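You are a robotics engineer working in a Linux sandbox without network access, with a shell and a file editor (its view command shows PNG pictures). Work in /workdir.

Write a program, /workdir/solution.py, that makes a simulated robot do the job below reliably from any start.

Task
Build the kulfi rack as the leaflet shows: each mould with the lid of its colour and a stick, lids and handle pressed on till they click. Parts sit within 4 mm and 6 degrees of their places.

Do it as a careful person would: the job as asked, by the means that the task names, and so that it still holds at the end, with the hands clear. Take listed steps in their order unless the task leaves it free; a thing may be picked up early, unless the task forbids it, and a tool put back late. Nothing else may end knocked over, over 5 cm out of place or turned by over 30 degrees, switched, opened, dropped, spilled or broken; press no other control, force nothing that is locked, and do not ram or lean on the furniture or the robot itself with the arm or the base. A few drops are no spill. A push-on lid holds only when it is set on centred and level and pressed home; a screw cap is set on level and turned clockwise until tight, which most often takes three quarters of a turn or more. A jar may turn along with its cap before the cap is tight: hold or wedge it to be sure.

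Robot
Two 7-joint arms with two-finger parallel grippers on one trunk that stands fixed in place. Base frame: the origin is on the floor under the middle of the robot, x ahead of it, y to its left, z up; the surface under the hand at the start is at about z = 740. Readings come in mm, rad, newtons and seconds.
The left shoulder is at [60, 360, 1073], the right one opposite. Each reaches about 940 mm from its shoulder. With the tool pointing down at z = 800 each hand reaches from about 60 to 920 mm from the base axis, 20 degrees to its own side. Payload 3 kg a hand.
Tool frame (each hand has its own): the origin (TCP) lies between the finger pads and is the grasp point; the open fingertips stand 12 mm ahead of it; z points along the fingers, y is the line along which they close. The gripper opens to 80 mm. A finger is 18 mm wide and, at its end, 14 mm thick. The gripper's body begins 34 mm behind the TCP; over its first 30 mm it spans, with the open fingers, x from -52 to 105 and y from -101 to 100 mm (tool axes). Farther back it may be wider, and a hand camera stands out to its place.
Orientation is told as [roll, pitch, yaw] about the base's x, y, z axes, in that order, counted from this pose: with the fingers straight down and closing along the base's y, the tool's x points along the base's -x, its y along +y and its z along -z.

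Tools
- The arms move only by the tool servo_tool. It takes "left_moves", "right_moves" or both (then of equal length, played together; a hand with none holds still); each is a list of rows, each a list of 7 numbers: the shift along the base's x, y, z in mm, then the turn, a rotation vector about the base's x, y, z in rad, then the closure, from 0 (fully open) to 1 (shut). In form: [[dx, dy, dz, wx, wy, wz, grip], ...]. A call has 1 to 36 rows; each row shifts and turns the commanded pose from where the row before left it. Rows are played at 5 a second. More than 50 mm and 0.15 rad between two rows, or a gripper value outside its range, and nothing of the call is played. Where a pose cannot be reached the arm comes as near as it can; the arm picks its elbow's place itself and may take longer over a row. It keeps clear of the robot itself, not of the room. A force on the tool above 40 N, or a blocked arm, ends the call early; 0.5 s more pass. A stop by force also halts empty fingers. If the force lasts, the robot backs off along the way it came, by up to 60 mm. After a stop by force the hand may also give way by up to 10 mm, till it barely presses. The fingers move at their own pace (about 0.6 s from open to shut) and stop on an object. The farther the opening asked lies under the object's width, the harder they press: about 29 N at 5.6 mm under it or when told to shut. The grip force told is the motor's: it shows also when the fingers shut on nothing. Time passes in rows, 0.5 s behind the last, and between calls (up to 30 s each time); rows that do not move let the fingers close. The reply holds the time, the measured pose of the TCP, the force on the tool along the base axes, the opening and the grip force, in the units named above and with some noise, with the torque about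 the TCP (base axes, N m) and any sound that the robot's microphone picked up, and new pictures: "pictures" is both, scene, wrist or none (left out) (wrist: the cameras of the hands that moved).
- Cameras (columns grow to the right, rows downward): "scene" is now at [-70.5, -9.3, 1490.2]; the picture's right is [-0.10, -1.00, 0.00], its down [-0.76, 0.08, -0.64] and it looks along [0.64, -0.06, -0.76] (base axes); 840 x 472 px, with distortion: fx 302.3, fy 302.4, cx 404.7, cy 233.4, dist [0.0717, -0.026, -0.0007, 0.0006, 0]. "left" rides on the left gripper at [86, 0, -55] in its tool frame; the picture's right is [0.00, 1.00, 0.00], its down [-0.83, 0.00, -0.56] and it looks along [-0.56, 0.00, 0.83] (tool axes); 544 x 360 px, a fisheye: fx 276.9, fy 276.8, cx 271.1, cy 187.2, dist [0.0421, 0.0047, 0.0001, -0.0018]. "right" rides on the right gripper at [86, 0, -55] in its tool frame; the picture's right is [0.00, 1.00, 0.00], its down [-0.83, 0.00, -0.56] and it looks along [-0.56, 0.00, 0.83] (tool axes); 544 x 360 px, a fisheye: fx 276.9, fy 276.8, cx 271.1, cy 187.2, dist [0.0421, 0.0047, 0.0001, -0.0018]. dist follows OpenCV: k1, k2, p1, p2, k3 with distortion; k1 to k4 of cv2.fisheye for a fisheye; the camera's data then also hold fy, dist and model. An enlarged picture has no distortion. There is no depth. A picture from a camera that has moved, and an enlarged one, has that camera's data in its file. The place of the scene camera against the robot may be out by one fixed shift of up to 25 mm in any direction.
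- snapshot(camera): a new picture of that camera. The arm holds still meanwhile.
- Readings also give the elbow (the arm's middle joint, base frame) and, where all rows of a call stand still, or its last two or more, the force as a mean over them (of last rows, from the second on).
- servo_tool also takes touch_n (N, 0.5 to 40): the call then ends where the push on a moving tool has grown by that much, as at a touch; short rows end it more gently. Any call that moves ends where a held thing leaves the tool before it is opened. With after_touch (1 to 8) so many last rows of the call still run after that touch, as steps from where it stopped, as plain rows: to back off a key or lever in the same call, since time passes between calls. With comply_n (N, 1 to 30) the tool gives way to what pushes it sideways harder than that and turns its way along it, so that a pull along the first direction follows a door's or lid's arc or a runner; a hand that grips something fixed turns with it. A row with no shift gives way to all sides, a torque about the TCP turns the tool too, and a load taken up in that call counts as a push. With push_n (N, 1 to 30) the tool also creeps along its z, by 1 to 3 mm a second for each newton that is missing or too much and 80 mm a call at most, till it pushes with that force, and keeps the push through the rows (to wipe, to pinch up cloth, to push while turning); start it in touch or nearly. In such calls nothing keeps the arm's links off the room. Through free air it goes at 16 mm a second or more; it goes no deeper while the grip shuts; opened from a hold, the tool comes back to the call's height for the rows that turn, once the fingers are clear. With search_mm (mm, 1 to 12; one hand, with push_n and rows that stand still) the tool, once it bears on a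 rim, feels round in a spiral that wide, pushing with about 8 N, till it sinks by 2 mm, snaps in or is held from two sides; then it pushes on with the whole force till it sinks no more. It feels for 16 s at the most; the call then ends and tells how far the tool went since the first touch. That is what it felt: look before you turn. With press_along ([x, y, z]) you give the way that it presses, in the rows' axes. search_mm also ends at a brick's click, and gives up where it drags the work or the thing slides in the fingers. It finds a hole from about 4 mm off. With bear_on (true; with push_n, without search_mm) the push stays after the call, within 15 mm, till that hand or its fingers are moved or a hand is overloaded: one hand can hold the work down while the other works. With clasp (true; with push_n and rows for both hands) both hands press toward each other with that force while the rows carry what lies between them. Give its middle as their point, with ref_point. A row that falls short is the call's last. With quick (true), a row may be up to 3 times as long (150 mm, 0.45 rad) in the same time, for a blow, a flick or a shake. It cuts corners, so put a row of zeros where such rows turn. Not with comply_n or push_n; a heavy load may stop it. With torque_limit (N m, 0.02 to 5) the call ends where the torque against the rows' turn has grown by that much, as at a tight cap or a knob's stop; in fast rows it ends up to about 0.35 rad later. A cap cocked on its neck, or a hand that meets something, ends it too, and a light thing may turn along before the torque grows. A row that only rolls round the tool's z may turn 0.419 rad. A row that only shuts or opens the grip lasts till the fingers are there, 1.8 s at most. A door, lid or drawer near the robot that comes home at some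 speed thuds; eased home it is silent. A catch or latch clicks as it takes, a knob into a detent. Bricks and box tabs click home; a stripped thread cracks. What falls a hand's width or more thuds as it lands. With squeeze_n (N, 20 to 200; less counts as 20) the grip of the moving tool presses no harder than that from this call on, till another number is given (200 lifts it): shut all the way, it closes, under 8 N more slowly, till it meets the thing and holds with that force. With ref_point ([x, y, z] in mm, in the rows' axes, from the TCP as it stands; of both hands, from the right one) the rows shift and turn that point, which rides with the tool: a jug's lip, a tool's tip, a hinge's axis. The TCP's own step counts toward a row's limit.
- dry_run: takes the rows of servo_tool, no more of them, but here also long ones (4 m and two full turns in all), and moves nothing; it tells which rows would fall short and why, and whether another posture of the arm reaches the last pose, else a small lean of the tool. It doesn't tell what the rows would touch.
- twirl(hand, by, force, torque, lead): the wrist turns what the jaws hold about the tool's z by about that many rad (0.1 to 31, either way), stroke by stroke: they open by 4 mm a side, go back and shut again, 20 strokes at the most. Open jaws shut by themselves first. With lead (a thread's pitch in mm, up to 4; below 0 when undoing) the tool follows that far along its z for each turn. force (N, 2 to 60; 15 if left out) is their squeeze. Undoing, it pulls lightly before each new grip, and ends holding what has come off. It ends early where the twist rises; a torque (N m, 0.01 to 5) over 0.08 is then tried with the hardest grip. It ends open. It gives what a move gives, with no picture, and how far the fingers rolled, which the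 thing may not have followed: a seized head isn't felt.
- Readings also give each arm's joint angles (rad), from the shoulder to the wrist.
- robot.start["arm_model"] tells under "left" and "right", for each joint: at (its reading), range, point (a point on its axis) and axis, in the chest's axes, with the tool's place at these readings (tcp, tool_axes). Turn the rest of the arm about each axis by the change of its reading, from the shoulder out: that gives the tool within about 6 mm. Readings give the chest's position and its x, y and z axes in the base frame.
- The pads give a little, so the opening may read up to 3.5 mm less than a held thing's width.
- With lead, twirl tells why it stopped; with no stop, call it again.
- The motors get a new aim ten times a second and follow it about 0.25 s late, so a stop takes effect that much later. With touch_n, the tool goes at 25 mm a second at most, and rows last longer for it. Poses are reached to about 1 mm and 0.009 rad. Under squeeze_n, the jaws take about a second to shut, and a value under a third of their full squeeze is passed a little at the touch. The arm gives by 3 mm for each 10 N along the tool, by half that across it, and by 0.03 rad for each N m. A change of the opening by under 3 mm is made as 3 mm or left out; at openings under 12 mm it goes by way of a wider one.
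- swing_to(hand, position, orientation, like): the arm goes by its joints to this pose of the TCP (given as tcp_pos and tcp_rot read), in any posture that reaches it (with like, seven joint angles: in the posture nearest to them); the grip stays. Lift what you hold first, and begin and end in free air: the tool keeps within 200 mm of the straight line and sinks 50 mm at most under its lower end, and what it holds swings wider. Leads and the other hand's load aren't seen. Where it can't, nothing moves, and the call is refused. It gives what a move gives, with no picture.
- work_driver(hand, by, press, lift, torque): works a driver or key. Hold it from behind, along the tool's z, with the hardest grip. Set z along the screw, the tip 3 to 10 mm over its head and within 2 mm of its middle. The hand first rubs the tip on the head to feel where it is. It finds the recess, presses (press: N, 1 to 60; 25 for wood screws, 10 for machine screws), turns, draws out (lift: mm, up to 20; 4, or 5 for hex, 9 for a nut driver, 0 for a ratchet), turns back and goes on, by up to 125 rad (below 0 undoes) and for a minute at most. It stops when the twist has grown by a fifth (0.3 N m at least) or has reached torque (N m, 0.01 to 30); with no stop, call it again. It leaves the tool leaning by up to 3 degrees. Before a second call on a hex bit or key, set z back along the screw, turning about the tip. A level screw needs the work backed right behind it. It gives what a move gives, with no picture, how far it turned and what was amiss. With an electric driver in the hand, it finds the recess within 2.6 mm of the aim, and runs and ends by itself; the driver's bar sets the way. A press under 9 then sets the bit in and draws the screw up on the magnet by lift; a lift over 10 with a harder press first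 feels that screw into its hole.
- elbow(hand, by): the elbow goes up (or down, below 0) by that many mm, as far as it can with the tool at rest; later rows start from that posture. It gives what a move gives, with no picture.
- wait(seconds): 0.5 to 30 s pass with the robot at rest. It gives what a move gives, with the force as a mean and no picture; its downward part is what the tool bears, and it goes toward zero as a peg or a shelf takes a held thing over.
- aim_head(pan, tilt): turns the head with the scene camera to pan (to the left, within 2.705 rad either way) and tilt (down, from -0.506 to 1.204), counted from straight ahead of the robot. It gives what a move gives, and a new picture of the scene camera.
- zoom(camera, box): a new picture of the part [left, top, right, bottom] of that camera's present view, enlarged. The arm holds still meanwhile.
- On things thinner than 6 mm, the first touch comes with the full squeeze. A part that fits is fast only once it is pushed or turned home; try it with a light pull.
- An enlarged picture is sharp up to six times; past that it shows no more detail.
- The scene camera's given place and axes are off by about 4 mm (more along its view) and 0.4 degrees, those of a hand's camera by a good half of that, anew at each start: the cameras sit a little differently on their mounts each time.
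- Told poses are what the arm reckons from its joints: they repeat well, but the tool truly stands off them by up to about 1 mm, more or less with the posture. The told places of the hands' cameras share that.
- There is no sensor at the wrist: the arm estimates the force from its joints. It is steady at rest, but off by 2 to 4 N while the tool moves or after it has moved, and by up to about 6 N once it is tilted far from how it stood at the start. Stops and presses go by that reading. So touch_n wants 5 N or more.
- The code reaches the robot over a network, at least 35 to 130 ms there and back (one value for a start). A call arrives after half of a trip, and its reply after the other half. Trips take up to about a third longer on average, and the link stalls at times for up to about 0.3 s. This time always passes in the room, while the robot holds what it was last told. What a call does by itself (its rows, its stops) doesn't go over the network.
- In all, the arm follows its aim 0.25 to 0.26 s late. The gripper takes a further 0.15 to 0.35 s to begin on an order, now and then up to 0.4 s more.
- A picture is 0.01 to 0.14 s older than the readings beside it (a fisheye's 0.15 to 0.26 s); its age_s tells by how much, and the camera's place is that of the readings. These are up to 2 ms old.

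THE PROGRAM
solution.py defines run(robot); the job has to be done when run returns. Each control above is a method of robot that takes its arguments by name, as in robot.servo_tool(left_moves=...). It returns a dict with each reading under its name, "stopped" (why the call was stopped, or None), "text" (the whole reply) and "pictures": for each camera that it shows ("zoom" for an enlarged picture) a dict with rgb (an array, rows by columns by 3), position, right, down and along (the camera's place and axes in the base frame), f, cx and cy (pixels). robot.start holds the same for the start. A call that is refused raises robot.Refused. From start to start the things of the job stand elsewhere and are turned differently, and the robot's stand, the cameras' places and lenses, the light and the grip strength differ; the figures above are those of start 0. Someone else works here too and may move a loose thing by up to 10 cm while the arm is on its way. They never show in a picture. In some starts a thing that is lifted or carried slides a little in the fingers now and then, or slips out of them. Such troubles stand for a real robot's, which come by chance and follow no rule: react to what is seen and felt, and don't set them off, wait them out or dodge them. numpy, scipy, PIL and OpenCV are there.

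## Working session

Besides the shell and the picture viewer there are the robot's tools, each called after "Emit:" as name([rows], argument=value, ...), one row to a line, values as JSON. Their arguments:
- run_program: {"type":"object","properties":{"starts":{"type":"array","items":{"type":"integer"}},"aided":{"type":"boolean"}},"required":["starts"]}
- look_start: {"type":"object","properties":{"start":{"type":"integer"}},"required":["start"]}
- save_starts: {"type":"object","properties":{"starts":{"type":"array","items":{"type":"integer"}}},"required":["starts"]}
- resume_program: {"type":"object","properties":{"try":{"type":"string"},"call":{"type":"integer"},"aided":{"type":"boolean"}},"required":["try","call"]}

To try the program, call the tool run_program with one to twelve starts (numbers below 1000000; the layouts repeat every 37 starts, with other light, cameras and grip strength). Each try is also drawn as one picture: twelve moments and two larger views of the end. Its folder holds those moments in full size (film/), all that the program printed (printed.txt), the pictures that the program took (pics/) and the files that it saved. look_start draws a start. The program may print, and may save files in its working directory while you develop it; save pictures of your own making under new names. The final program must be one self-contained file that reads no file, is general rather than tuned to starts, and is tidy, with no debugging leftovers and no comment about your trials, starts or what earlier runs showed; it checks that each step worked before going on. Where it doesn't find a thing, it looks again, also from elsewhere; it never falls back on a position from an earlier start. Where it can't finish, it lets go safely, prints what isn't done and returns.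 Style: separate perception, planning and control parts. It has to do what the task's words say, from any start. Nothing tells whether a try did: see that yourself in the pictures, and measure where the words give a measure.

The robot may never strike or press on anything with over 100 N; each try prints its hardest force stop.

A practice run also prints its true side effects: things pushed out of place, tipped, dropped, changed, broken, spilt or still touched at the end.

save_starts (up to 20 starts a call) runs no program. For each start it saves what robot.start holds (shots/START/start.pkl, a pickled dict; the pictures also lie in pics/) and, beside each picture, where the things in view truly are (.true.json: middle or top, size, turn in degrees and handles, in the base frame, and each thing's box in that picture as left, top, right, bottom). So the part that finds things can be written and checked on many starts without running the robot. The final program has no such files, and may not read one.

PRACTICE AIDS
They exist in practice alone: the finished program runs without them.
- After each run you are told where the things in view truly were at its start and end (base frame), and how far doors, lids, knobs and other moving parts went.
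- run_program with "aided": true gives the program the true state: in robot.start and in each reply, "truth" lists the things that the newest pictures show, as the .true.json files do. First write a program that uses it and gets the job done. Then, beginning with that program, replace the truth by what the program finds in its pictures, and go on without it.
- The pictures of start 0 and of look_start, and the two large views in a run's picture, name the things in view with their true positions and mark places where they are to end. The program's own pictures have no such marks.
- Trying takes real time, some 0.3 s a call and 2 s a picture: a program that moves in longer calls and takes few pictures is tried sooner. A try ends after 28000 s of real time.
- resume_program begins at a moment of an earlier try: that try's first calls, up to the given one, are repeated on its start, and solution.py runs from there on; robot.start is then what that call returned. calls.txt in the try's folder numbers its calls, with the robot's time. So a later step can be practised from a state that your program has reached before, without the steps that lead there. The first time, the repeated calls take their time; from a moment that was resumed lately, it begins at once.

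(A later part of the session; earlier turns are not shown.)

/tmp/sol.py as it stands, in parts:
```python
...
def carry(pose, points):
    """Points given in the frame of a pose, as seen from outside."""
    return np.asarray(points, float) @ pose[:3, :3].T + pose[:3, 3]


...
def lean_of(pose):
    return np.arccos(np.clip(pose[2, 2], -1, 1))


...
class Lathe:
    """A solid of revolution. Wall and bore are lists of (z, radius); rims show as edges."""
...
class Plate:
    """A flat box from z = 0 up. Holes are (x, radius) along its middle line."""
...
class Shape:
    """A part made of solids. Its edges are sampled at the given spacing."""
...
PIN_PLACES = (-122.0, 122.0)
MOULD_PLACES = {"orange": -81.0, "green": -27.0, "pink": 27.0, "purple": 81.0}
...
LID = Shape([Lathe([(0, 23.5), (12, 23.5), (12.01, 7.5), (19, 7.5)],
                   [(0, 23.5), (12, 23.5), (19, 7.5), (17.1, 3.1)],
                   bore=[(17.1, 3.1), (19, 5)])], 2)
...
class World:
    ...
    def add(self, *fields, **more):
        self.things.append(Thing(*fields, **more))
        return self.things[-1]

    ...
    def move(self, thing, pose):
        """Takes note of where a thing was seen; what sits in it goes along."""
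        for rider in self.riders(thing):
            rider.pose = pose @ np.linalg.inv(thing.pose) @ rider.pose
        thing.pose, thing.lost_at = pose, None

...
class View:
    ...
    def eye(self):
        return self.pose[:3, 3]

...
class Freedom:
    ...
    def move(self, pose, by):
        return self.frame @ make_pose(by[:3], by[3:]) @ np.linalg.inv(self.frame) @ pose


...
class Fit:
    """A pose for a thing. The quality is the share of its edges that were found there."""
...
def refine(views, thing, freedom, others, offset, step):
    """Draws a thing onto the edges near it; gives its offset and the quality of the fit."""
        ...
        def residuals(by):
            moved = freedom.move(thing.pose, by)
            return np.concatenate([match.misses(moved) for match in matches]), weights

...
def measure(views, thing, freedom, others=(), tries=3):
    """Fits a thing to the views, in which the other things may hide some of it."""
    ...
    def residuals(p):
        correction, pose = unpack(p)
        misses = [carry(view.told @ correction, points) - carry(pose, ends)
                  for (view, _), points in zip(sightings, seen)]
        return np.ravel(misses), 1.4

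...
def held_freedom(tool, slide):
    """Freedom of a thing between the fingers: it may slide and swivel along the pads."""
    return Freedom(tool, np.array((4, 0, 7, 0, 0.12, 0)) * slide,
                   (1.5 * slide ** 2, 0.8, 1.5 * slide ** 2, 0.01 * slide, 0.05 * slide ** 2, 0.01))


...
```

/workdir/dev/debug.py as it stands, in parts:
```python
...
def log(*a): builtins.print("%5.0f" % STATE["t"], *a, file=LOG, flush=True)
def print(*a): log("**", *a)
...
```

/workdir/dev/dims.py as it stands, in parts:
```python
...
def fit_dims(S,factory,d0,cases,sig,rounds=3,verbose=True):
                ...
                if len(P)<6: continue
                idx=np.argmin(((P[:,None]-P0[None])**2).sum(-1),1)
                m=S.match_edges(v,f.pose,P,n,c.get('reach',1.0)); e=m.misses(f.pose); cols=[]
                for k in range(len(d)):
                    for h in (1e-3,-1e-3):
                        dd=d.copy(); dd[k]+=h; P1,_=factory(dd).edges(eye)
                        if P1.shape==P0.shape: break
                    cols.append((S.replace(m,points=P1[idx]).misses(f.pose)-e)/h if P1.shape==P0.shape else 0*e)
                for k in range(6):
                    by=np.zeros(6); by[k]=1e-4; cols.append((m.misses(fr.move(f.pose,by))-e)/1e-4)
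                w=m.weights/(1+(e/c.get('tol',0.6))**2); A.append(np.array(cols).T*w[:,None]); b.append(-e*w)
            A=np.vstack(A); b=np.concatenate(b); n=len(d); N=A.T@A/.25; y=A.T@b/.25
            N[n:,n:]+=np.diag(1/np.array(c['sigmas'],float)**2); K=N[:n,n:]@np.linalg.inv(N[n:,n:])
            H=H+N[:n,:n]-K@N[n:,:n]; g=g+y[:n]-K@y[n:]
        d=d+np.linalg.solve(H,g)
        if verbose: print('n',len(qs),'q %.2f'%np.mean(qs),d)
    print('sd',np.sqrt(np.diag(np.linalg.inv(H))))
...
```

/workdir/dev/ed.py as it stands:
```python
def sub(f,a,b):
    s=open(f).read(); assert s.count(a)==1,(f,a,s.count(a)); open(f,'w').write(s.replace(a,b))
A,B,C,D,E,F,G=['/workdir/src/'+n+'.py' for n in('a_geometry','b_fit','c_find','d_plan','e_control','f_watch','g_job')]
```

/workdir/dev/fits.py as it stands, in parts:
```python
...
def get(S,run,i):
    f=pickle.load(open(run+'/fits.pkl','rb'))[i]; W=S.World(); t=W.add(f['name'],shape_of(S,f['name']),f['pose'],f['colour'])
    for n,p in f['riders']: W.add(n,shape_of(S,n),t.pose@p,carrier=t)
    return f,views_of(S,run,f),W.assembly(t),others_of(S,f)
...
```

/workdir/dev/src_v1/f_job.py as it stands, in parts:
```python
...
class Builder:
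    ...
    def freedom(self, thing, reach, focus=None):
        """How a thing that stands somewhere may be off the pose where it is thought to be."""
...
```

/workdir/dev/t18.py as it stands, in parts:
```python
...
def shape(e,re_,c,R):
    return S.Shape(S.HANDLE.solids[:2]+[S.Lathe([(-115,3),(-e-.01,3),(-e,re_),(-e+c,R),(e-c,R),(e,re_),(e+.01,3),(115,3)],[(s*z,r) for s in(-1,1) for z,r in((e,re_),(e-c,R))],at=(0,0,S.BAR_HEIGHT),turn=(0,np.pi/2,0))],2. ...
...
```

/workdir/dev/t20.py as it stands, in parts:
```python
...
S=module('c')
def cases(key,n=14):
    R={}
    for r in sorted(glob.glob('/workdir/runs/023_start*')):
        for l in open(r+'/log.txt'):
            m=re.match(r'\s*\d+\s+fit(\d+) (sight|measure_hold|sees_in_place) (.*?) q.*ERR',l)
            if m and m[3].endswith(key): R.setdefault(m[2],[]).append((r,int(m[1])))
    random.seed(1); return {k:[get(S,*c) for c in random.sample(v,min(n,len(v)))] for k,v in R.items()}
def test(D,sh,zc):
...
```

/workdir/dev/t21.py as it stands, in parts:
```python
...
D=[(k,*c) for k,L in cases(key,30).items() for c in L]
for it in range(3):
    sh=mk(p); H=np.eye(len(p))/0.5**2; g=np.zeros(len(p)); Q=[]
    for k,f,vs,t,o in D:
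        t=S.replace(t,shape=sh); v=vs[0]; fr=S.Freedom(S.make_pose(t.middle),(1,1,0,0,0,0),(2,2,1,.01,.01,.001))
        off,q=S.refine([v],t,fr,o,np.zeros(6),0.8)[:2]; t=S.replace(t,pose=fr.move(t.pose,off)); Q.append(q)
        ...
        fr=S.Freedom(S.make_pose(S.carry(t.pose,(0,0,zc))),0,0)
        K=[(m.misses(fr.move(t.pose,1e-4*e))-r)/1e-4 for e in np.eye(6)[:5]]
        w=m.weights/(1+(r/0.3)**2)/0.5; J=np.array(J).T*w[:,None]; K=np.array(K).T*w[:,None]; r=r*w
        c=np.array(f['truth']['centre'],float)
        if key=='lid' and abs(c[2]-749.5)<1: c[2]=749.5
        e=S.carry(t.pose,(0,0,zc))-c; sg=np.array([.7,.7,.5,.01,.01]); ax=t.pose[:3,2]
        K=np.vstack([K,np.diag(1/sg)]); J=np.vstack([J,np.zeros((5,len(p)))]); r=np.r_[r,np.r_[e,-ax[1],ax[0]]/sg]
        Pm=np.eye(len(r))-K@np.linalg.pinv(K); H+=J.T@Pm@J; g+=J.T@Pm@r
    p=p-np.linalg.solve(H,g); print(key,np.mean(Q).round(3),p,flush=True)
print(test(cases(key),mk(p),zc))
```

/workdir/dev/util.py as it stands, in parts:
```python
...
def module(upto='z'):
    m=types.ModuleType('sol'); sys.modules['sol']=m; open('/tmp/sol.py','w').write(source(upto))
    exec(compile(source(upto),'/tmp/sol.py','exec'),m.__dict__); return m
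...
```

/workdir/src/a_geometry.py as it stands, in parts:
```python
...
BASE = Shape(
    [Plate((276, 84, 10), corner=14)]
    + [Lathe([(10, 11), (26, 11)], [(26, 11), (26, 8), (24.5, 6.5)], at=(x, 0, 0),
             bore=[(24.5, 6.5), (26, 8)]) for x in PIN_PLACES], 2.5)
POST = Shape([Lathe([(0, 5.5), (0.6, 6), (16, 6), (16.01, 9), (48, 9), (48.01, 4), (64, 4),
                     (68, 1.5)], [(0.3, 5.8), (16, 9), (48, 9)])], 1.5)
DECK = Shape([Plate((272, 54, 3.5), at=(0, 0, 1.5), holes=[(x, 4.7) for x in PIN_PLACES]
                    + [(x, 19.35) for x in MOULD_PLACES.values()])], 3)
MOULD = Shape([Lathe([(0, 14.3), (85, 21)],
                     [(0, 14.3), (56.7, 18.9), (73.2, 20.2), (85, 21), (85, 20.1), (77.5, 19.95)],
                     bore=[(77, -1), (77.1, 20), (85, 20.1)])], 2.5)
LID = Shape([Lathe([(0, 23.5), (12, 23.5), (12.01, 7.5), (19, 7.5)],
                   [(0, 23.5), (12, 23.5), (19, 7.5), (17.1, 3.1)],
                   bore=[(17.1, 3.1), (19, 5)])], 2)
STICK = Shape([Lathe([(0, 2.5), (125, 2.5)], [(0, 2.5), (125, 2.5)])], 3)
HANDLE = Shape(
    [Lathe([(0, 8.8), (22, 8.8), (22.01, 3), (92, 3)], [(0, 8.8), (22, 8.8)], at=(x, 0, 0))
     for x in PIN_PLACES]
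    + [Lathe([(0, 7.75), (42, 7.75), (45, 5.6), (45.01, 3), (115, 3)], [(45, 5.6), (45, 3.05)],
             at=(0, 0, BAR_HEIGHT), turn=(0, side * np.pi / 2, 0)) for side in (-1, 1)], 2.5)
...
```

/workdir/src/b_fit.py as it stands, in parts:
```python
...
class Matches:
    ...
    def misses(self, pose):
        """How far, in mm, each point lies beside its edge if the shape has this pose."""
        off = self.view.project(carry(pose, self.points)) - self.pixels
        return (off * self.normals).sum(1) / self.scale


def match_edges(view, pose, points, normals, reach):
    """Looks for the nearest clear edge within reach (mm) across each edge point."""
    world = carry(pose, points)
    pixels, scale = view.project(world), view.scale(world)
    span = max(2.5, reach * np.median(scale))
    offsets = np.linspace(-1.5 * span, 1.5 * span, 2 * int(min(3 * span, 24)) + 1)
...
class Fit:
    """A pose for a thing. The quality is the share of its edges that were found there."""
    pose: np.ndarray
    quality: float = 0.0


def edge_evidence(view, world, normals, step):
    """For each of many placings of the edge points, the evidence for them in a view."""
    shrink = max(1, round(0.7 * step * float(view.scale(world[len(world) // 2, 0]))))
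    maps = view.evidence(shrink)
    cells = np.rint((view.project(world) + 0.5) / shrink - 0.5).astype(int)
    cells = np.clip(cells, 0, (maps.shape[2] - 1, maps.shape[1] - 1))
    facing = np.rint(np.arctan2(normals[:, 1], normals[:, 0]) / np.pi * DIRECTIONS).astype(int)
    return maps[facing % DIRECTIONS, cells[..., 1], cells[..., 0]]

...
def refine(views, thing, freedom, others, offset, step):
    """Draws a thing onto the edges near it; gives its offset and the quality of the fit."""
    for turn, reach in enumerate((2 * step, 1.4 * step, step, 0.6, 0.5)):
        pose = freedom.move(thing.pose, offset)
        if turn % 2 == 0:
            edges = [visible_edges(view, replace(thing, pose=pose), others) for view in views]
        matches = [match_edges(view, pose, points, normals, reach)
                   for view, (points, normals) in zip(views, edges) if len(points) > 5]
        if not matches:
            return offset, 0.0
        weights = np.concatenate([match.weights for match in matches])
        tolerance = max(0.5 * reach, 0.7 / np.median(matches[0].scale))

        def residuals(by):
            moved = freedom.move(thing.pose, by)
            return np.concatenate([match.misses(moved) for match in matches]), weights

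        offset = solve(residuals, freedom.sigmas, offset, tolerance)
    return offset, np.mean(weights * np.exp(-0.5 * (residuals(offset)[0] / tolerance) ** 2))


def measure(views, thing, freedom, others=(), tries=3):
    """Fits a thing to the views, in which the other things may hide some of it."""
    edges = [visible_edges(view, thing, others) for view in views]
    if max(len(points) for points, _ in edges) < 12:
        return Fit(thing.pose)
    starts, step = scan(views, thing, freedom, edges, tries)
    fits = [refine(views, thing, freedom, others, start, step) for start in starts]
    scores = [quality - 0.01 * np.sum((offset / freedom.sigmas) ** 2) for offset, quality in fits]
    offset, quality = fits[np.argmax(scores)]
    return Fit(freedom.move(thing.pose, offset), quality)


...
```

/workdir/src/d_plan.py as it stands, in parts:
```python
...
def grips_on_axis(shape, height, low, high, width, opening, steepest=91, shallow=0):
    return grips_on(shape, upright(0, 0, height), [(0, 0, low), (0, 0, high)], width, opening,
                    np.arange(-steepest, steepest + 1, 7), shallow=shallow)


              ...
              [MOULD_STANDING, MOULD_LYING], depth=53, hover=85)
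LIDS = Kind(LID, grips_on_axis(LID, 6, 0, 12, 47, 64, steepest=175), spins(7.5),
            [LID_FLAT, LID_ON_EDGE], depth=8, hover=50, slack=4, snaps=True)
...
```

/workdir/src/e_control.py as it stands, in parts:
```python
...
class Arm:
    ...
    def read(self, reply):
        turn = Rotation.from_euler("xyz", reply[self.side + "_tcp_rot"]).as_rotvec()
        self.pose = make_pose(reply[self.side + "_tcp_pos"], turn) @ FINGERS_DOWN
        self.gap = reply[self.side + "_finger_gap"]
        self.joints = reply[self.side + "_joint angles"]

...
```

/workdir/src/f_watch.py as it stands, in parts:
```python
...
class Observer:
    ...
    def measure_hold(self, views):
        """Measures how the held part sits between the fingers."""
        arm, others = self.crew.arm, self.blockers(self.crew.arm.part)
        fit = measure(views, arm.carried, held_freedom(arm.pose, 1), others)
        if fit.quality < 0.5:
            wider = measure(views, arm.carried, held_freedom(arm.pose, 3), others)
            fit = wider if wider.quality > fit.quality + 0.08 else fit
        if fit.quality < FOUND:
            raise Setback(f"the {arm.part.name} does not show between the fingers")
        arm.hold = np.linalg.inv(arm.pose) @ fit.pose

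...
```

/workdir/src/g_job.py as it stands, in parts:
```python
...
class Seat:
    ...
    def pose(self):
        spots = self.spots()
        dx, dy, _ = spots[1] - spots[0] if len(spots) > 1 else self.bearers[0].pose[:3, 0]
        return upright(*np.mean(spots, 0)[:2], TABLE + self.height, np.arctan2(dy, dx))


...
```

```bash
cd /workdir/dev; python3 - <<'EOF'
from ed import *
sub(A,'''POST = Shape([Lathe([(0, 5.5), (0.6, 6), (16, 6), (16.01, 9), (48, 9), (48.01, 4), (64, 4),
                     (68, 1.5)], [(0.3, 5.8), (16, 9), (48, 9)])], 1.5)
''','''POST = Shape([Lathe([(0, 4.8), (1.5, 6), (17, 6), (17.01, 8.9), (48.2, 8.9), (48.21, 4), (64, 4),
                     (68, 1.5)], [(1.2, 5.7), (17, 8.9), (48.2, 8.9)])], 1.5)
''')
sub(A,'''LID = Shape([Lathe([(0, 23.5), (12, 23.5), (12.01, 7.5), (19, 7.5)],
                   [(0, 23.5), (12, 23.5), (19, 7.5), (17.1, 3.1)],
                   bore=[(17.1, 3.1), (19, 5)])], 2)
''','''LID = Shape([Lathe([(0, 24), (11, 24), (11.01, 7.5), (19, 7.5)],
                   [(0, 24), (11, 24), (19, 7.5), (17, 3)], bore=[(17, 3), (19, 5)])], 2)
''')
sub(D,"grips_on_axis(LID, 6, 0, 12, 47, 64, steepest=175)","grips_on_axis(LID, 6, 0, 11, 47, 64, steepest=175)")
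s=open('t21.py').read()
s=s.replace('''else:
    zc=34;''','''elif key=='mould':
    zc=42.5; p=np.array([14.3,21,85,56.7,18.9,73.2,20.2,20.1,77.5,19.95,0])
    mk=lambda p:S.Shape([S.Lathe([(p[10],p[0]),(p[2],p[1])],[(p[10],p[0]),(p[3],p[4]),(p[5],p[6]),(p[2],p[1]),(p[2],p[7]),(p[8],p[9])],bore=[(p[8]-.5,-1),(p[8]-.4,p[9]+.05),(p[2],p[7])])],2.5)
elif key=='deck':
    zc=2.5; p=np.array([272,54,3.5,1.5,4.7,19.35,122,27.])
    mk=lambda p:S.Shape([S.Plate(p[:3],at=(0,0,p[3]),holes=[(x*p[6],p[4]) for x in(-1,1)]+[(x*p[7],p[5]) for x in(-3,-1,1,3)])],3)
elif key=='base':
    zc=13; p=np.array([276,84,10,26,11,8,24.5,6.5,122,0.])
    mk=lambda p:S.Shape([S.Plate(p[:3],corner=14,at=(0,0,p[9]))]+[S.Lathe([(10,p[4]),(p[3],p[4])],[(p[3],p[4]),(p[3],p[5]),(p[6],p[7])],at=(x*p[8],0,0),bore=[(p[6],p[7]),(p[3],p[5])]) for x in(-1,1)],2.5)
elif key=='stick':
    zc=62.5; p=np.array([2.5,0,125,2.5,2.5])
    mk=lambda p:S.Shape([S.Lathe([(p[1],p[0]),(p[2],p[0])],[(p[1],p[3]),(p[2],p[4])])],3)
elif key=='handle':
    zc=56; p=np.array([8.8,22,3,7.75,45,5.6,103.5,122,0,8.8,3])
    mk=lambda p:S.Shape([S.Lathe([(p[8],p[0]),(p[1],p[0]),(p[1]+.01,p[2]),(92,p[2])],[(p[8],p[0]),(p[1],p[9])],at=(x*p[7],0,0)) for x in(-1,1)]+[S.Lathe([(0,p[3]),(p[4]-3,p[3]),(p[4],p[5]),(p[4]+.01,p[10]),(115,p[10])],[(p[4],p[5]),(p[4],p[10]+.05)],at=(0,0,p[6]),turn=(0,s*np.pi/2,0)) for s in(-1,1)],2.5)
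else:
    zc=34;''').replace("(2,2,1,.01,.01,.001))","(2,2,1,.01,.01,.001 if sh.round else .02))").replace("np.eye(6)[:5]","np.eye(6)").replace("sg=np.array([.7,.7,.5,.01,.01])","sg=np.array([.7,.7,.5,.01,.01,.05]) if f['truth'] else np.array([2,2,1,.01,.01,.05])").replace("np.zeros((5,len(p)))","np.zeros((6,len(p)))").replace("np.r_[e,-ax[1],ax[0]]","np.r_[e,-ax[1],ax[0],0]").replace("c=np.array(f['truth']['centre'],float)","c=np.array(f['truth']['centre'],float) if f['truth'] else S.carry(f['pose'],(0,0,zc))\n        if np.linalg.norm(c-S.carry(t.pose,(0,0,zc)))>4 or abs(t.pose[2,2])<.998: continue").replace("print(test(cases(key),mk(p),zc))","if key!='handle': print(test(cases(key),mk(p),zc))")
open('t21.py','w').write(s)
s=open('t20.py').read().replace(" q.*ERR'"," q'"); open('t20.py','w').write(s)
EOF
export OMP_NUM_THREADS=1; ( (python3 t21.py mould; python3 t21.py stick; python3 t21.py handle) > /tmp/a.txt 2>&1 &  (python3 t21.py deck; python3 t21.py base) > /tmp/b.txt 2>&1; wait); cat /tmp/a.txt /tmp/b.txt
```

```text
mould 0.729 [14.26 21.04 85.41 57.64 19.14 74.16 20.46 20.14 77.92 20.13  0.72]
mould 0.76 [14.24 21.04 85.47 58.1  19.32 74.62 20.64 20.14 77.96 20.17  0.88]
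mould 0.775 [14.23 21.05 85.47 58.34 19.43 74.93 20.77 20.15 77.96 20.18  0.94]
 sight q0.764 away -0.12±0.58 z 0.36 | measure q0.745 away 0.16±0.61 z -0.22 | sees_in q0.847 away -0.14±0.54 z 0.13 |
stick 0.797 [  2.53   1.32 124.58   2.47   2.5 ]
stick 0.797 [  2.54   1.85 124.29   2.47   2.53]
stick 0.792 [  2.54   2.13 123.9    2.48   2.57]
 sight q0.770 away 3.21±9.29 z 0.04 | measure q0.762 away -0.31±0.90 z -0.34 | sees_in q0.822 away 0.28±0.68 z 0.01 |
handle 0.686 [  8.82  21.89   2.99   7.76  45.01   5.71 103.51 121.89  -0.06   8.86   2.96]
handle 0.702 [  8.84  21.83   2.98   7.77  45.01   5.78 103.54 121.89  -0.11   8.89   2.94]
handle 0.708 [  8.85  21.79   2.98   7.78  45.01   5.8  103.56 121.9   -0.13   8.91   2.92]
deck 0.73 [272.27  54.01   3.91   1.39   4.73  19.41 122.09  27.01]
deck 0.757 [272.34  54.01   4.23   1.05   4.76  19.45 122.11  27.02]
deck 0.782 [272.38  54.01   4.41   0.86   4.78  19.46 122.12  27.02]
 sight q0.768 away 0.32±0.58 z 0.11 | measure q0.750 away -0.96±3.86 z -0.37 | sees_in q0.787 away 0.32±0.80 z 0.95 |
base 0.706 [275.8   83.87   9.56  26.01  11.     7.89  24.36   6.42 122.06   0.13]
base 0.756 [275.75  83.84   9.35  26.12  11.01   7.84  24.4    6.39 122.1    0.31]
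base 0.768 [275.71  83.83   9.2   26.17  11.01   7.82  24.43   6.39 122.1    0.48]
 sight q0.753 away -0.17±0.57 z -0.02 |
```

```bash
cd /workdir/dev; python3 - <<'EOF'
s=open('t21.py').read()
s=s.replace("[14.3,21,85,56.7,18.9,73.2,20.2,20.1,77.5,19.95,0]","[14.2,21.05,85.4,59,19.6,75.5,20.9,20.15,78,20.2,1]").replace("[272,54,3.5,1.5,4.7,19.35,122,27.]","[272.4,54,5,0.1,4.8,19.5,122.1,27.]").replace("[276,84,10,26,11,8,24.5,6.5,122,0.]","[275.7,83.8,9,26.2,11,7.8,24.4,6.4,122.1,0.7]").replace("range(3)","range(6)")
open('t21.py','w').write(s)
EOF
export OMP_NUM_THREADS=1; ( (python3 t21.py mould) > /tmp/a.txt 2>&1 &  (python3 t21.py deck; python3 t21.py base) > /tmp/b.txt 2>&1; wait); cat /tmp/a.txt /tmp/b.txt
```

```text
mould 0.77 [14.24 21.05 85.49 58.77 19.6  75.38 20.96 20.15 77.99 20.18  1.03]
mould 0.793 [14.24 21.05 85.45 58.63 19.58 75.34 20.99 20.15 77.94 20.18  1.03]
mould 0.793 [14.24 21.05 85.46 58.6  19.56 75.36 21.   20.15 77.95 20.18  1.03]
mould 0.793 [14.23 21.04 85.48 58.6  19.55 75.38 21.   20.15 77.97 20.17  1.03]
mould 0.793 [14.23 21.04 85.48 58.6  19.55 75.39 21.   20.14 77.97 20.17  1.02]
mould 0.793 [14.22 21.04 85.48 58.6  19.55 75.4  21.01 20.14 77.97 20.17  1.01]
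 sight q0.770 away -0.12±0.58 z 0.34 | measure q0.758 away 0.12±0.60 z -0.24 | sees_in q0.848 away -0.09±0.55 z 0.07 |
deck 0.791 [272.35  53.95   4.81   0.48   4.8   19.49 122.06  27.  ]
deck 0.801 [272.37  53.93   4.74   0.56   4.8   19.49 122.06  27.01]
deck 0.8 [272.38  53.93   4.69   0.59   4.8   19.49 122.06  27.02]
deck 0.798 [272.39  53.93   4.66   0.61   4.8   19.49 122.05  27.02]
deck 0.797 [272.38  53.94   4.65   0.63   4.8   19.49 122.04  27.02]
deck 0.796 [272.38  53.94   4.63   0.64   4.8   19.49 122.04  27.02]
 sight q0.768 away 0.29±0.60 z 0.12 | measure q0.785 away -0.96±3.92 z -0.39 | sees_in q0.791 away 0.41±0.88 z 0.89 |
base 0.771 [275.69  83.81   8.96  26.22  11.     7.81  24.43   6.4  122.1    0.75]
base 0.771 [275.67  83.81   8.93  26.23  11.     7.81  24.45   6.4  122.1    0.78]
base 0.771 [275.67  83.81   8.92  26.23  11.     7.82  24.46   6.39 122.1    0.8 ]
base 0.771 [275.67  83.81   8.91  26.23  11.     7.82  24.46   6.39 122.1    0.81]
base 0.771 [275.67  83.81   8.9   26.23  11.     7.82  24.46   6.39 122.1    0.82]
base 0.772 [275.66  83.81   8.9   26.23  11.     7.82  24.47   6.39 122.1    0.82]
 sight q0.755 away -0.09±0.65 z -0.07 |
```

```bash
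cd /workdir/dev; python3 - <<'EOF'
from ed import *
sub(A,'''    [Plate((276, 84, 10), corner=14)]
    + [Lathe([(10, 11), (26, 11)], [(26, 11), (26, 8), (24.5, 6.5)], at=(x, 0, 0),
             bore=[(24.5, 6.5), (26, 8)]) for x in PIN_PLACES], 2.5)
''','''    [Plate((275.7, 83.8, 9), corner=14, at=(0, 0, 0.8))]
    + [Lathe([(10, 11), (26.2, 11)], [(26.2, 11), (26.2, 7.8), (24.5, 6.4)], at=(x, 0, 0),
             bore=[(24.5, 6.4), (26.2, 7.8)]) for x in PIN_PLACES], 2.5)
''')
sub(A,'''DECK = Shape([Plate((272, 54, 3.5), at=(0, 0, 1.5), holes=[(x, 4.7) for x in PIN_PLACES]
                    + [(x, 19.35) for x in MOULD_PLACES.values()])], 3)
MOULD = Shape([Lathe([(0, 14.3), (85, 21)],
                     [(0, 14.3), (56.7, 18.9), (73.2, 20.2), (85, 21), (85, 20.1), (77.5, 19.95)],
                     bore=[(77, -1), (77.1, 20), (85, 20.1)])], 2.5)
''','''DECK = Shape([Plate((272.3, 54, 4.7), at=(0, 0, 0.3), holes=[(x, 4.8) for x in PIN_PLACES]
                    + [(x, 19.5) for x in MOULD_PLACES.values()])], 3)
MOULD = Shape([Lathe(
    [(0, 14.2), (58.2, 18.9), (58.3, 19.55), (75.1, 21), (75.2, 20.3), (85.2, 21.05)],
    [(0.7, 14.25), (58.3, 19.55), (75.1, 21), (85.2, 21.05), (85.2, 20.15), (77.7, 20.1)],
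    bore=[(77.2, -1), (77.3, 20.15), (85.2, 20.15)])], 2.5)
''')
sub(A,"[(0, 8.8), (22, 8.8), (22.01, 3), (92, 3)], [(0, 8.8), (22, 8.8)]","[(0, 8.9), (22, 8.9), (22.01, 3), (92, 3)], [(0, 8.9), (22, 8.9)]")
sub(A,"[(0, 7.75), (42, 7.75), (45, 5.6), (45.01, 3), (115, 3)], [(45, 5.6), (45, 3.05)]","[(0, 7.8), (42, 7.8), (45, 5.8), (45.01, 3), (115, 3)], [(45, 5.8), (45, 3.05)]")
sub(B,'''    """A pose for a thing. The quality is the share of its edges that were found there."""
    pose: np.ndarray
    quality: float = 0.0
''','''    """A pose for a thing. The quality is the share of its edges that were found there.

    The extent tells how much of the pictures these edges take up.
    """
    pose: np.ndarray
    quality: float = 0.0
    extent: float = 0.0

    @property
    def support(self):
        """How much more edge it explains than chance would."""
        return (self.quality - 0.25) * self.extent
''')
sub(B,'''        return (off * self.normals).sum(1) / self.scale

''','''        return (off * self.normals).sum(1) / self.scale

    def extent(self, spacing):
        """How many points there are, if those that crowd together in the view count as one."""
        apart = np.linalg.norm(self.pixels[:, None] - self.pixels, axis=-1) / self.scale / spacing
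        return np.sum(1 / np.exp(-apart ** 2).sum(1))

''')
sub(B,'''    """Draws a thing onto the edges near it; gives its offset and the quality of the fit."""''','''    """Draws a thing onto the edges near it; gives its offset and the fit."""''')
sub(B,'''            return offset, 0.0
''','''            return offset, Fit(pose)
''')
sub(B,'''    return offset, np.mean(weights * np.exp(-0.5 * (residuals(offset)[0] / tolerance) ** 2))
''','''    quality = np.mean(weights * np.exp(-0.5 * (residuals(offset)[0] / tolerance) ** 2))
    extent = sum(match.extent(thing.shape.spacing) for match in matches)
    return offset, Fit(freedom.move(thing.pose, offset), quality, extent)
''')
sub(B,'''    fits = [refine(views, thing, freedom, others, start, step) for start in starts]
    scores = [quality - 0.01 * np.sum((offset / freedom.sigmas) ** 2) for offset, quality in fits]
    offset, quality = fits[np.argmax(scores)]
    return Fit(freedom.move(thing.pose, offset), quality)
''','''    offsets, fits = zip(*[refine(views, thing, freedom, others, start, step) for start in starts])
    doubts = 0.01 * np.sum((np.array(offsets) / freedom.sigmas) ** 2, axis=1)
    supports = np.array([fit.support for fit in fits]) / max(1, *[fit.extent for fit in fits])
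    return fits[np.argmax(supports - doubts)]
''')
sub(F,'''        fit = measure(views, arm.carried, held_freedom(arm.pose, 1), others)
        if fit.quality < 0.5:
            wider = measure(views, arm.carried, held_freedom(arm.pose, 3), others)
            fit = wider if wider.quality > fit.quality + 0.08 else fit
''','''        fit, wider = [measure(views, arm.carried, held_freedom(arm.pose, slide), others, tries=5)
                      for slide in (1, 3)]
        if wider.support > 1.3 * fit.support:
            fit = wider
''')
EOF
cat > t22.py <<'EOF'
# refit all holds
from fits import *
import re
S=module('c'); keys=sys.argv[2:]
for key in keys:
  A=[]
  for r in sorted(glob.glob('/workdir/runs/%s_start*'%sys.argv[1])):
    seen=set()
    for l in open(r+'/log.txt'):
        m=re.match(r'\s*\d+\s+fit(\d+) measure_hold (.*?) q',l)
        if not(m and m[2].endswith(key)): continue
        f,vs,t,o=get(S,r,int(m[1]))
        if f['calls'][0] in seen: continue
        seen.add(f['calls'][0]); t=S.replace(t,pose=f['before']); zc={"post":34,"deck":2.5,"mould":42.5,"lid":9.5,"stick":62.5}.get(key,0)
        F=[S.measure(vs,t,S.held_freedom(f['freedom'][0],k),o,tries=5) for k in(1,3)]
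        c=f['truth']['centre'] if f['truth'] else S.carry(t.pose,(0,0,zc)); E=[S.carry(x.pose,(0,0,zc))-c for x in F]
        A.append((F[0].quality,F[1].support/F[0].support,np.linalg.norm(E[0]),np.linalg.norm(E[1])))
        if A[-1][1]>1.15 or A[-1][2]>2.5 or A[-1][0]<.55: print(' ',r[-8:],m[1],key,'q',np.array([x.quality for x in F]),'sup',np.array([x.support for x in F]),*E,'lean',np.array([S.lean_of(x.pose)/S.DEG for x in F]),f['truth'] and f['truth']['tilt'])
  A=np.array(A); print(key,len(A),'q',np.percentile(A[:,0],[0,50]),'ratio',np.percentile(A[:,1],[50,100]),'err',np.percentile(A[:,2],[50,90,100]),np.percentile(A[:,3],[50,90,100]),flush=True)
EOF
export OMP_NUM_THREADS=1; ( python3 t22.py '02[13]' deck handle stick > /tmp/a.txt 2>&1 &  python3 t22.py '02[13]' post mould lid > /tmp/b.txt 2>&1; wait); cat /tmp/a.txt /tmp/b.txt
```

```text
  3_start6 118 deck q [0.44 0.93] sup [11.18 60.51] [ 0.68 -0.46  5.84] [-1.68  1.7  -8.17] lean [0.57 6.76] 10
  3_start6 122 deck q [0.9  0.97] sup [48.32 64.38] [11.41 -9.38 -6.64] [-2.09  2.33 -6.51] lean [0.69 0.69] 16
deck 18 q [0.44 0.82] ratio [1.   5.41] err [ 0.89  2.92 16.2 ] [0.93 5.82 8.51]
  3_start6 241 handle q [0.6  0.65] sup [25.12 30.2 ] [-1.56 -1.08  0.51] [-3.01 -1.4  -0.23] lean [0.6  1.25] None
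handle 13 q [0.58 0.74] ratio [1.01 1.2 ] err [0.91 1.4  1.96] [1.79 3.98 4.61]
  1_start2 155 stick q [0.74 0.74] sup [17.8  18.32] [-2.94 -0.85 -0.32] [-3.36 -1.13  6.9 ] lean [1.11 0.59] 1
  3_start6 209 stick q [0.71 0.84] sup [13.77 16.63] [ 1.35  0.39 -3.58] [0.14 0.31 0.72] lean [2.53 1.33] 0
  3_start8 145 stick q [0.62 0.66] sup [ 9.43 12.24] [ 1.52  2.47 -1.67] [3.21 4.95 5.95] lean [0.86 7.17] 1
stick 49 q [0.62 0.78] ratio [1.01 1.3 ] err [0.98 1.59 3.84] [ 2.94  7.66 19.79]
post 31 q [0.68 0.79] ratio [1.01 1.12] err [0.67 1.07 1.76] [0.7  1.05 1.41]
  _start11 122 mould q [0.51 0.54] sup [21.17 23.09] [ 0.23 -0.06  0.77] [-0.49 -0.73  0.92] lean [1.01 0.88] 0
mould 50 q [0.51 0.86] ratio [1.   1.09] err [0.8  1.21 1.62] [0.79 1.28 1.6 ]
lid 48 q [0.75 0.87] ratio [1.   1.01] err [0.87 1.34 1.58] [0.88 1.33 1.57]
```

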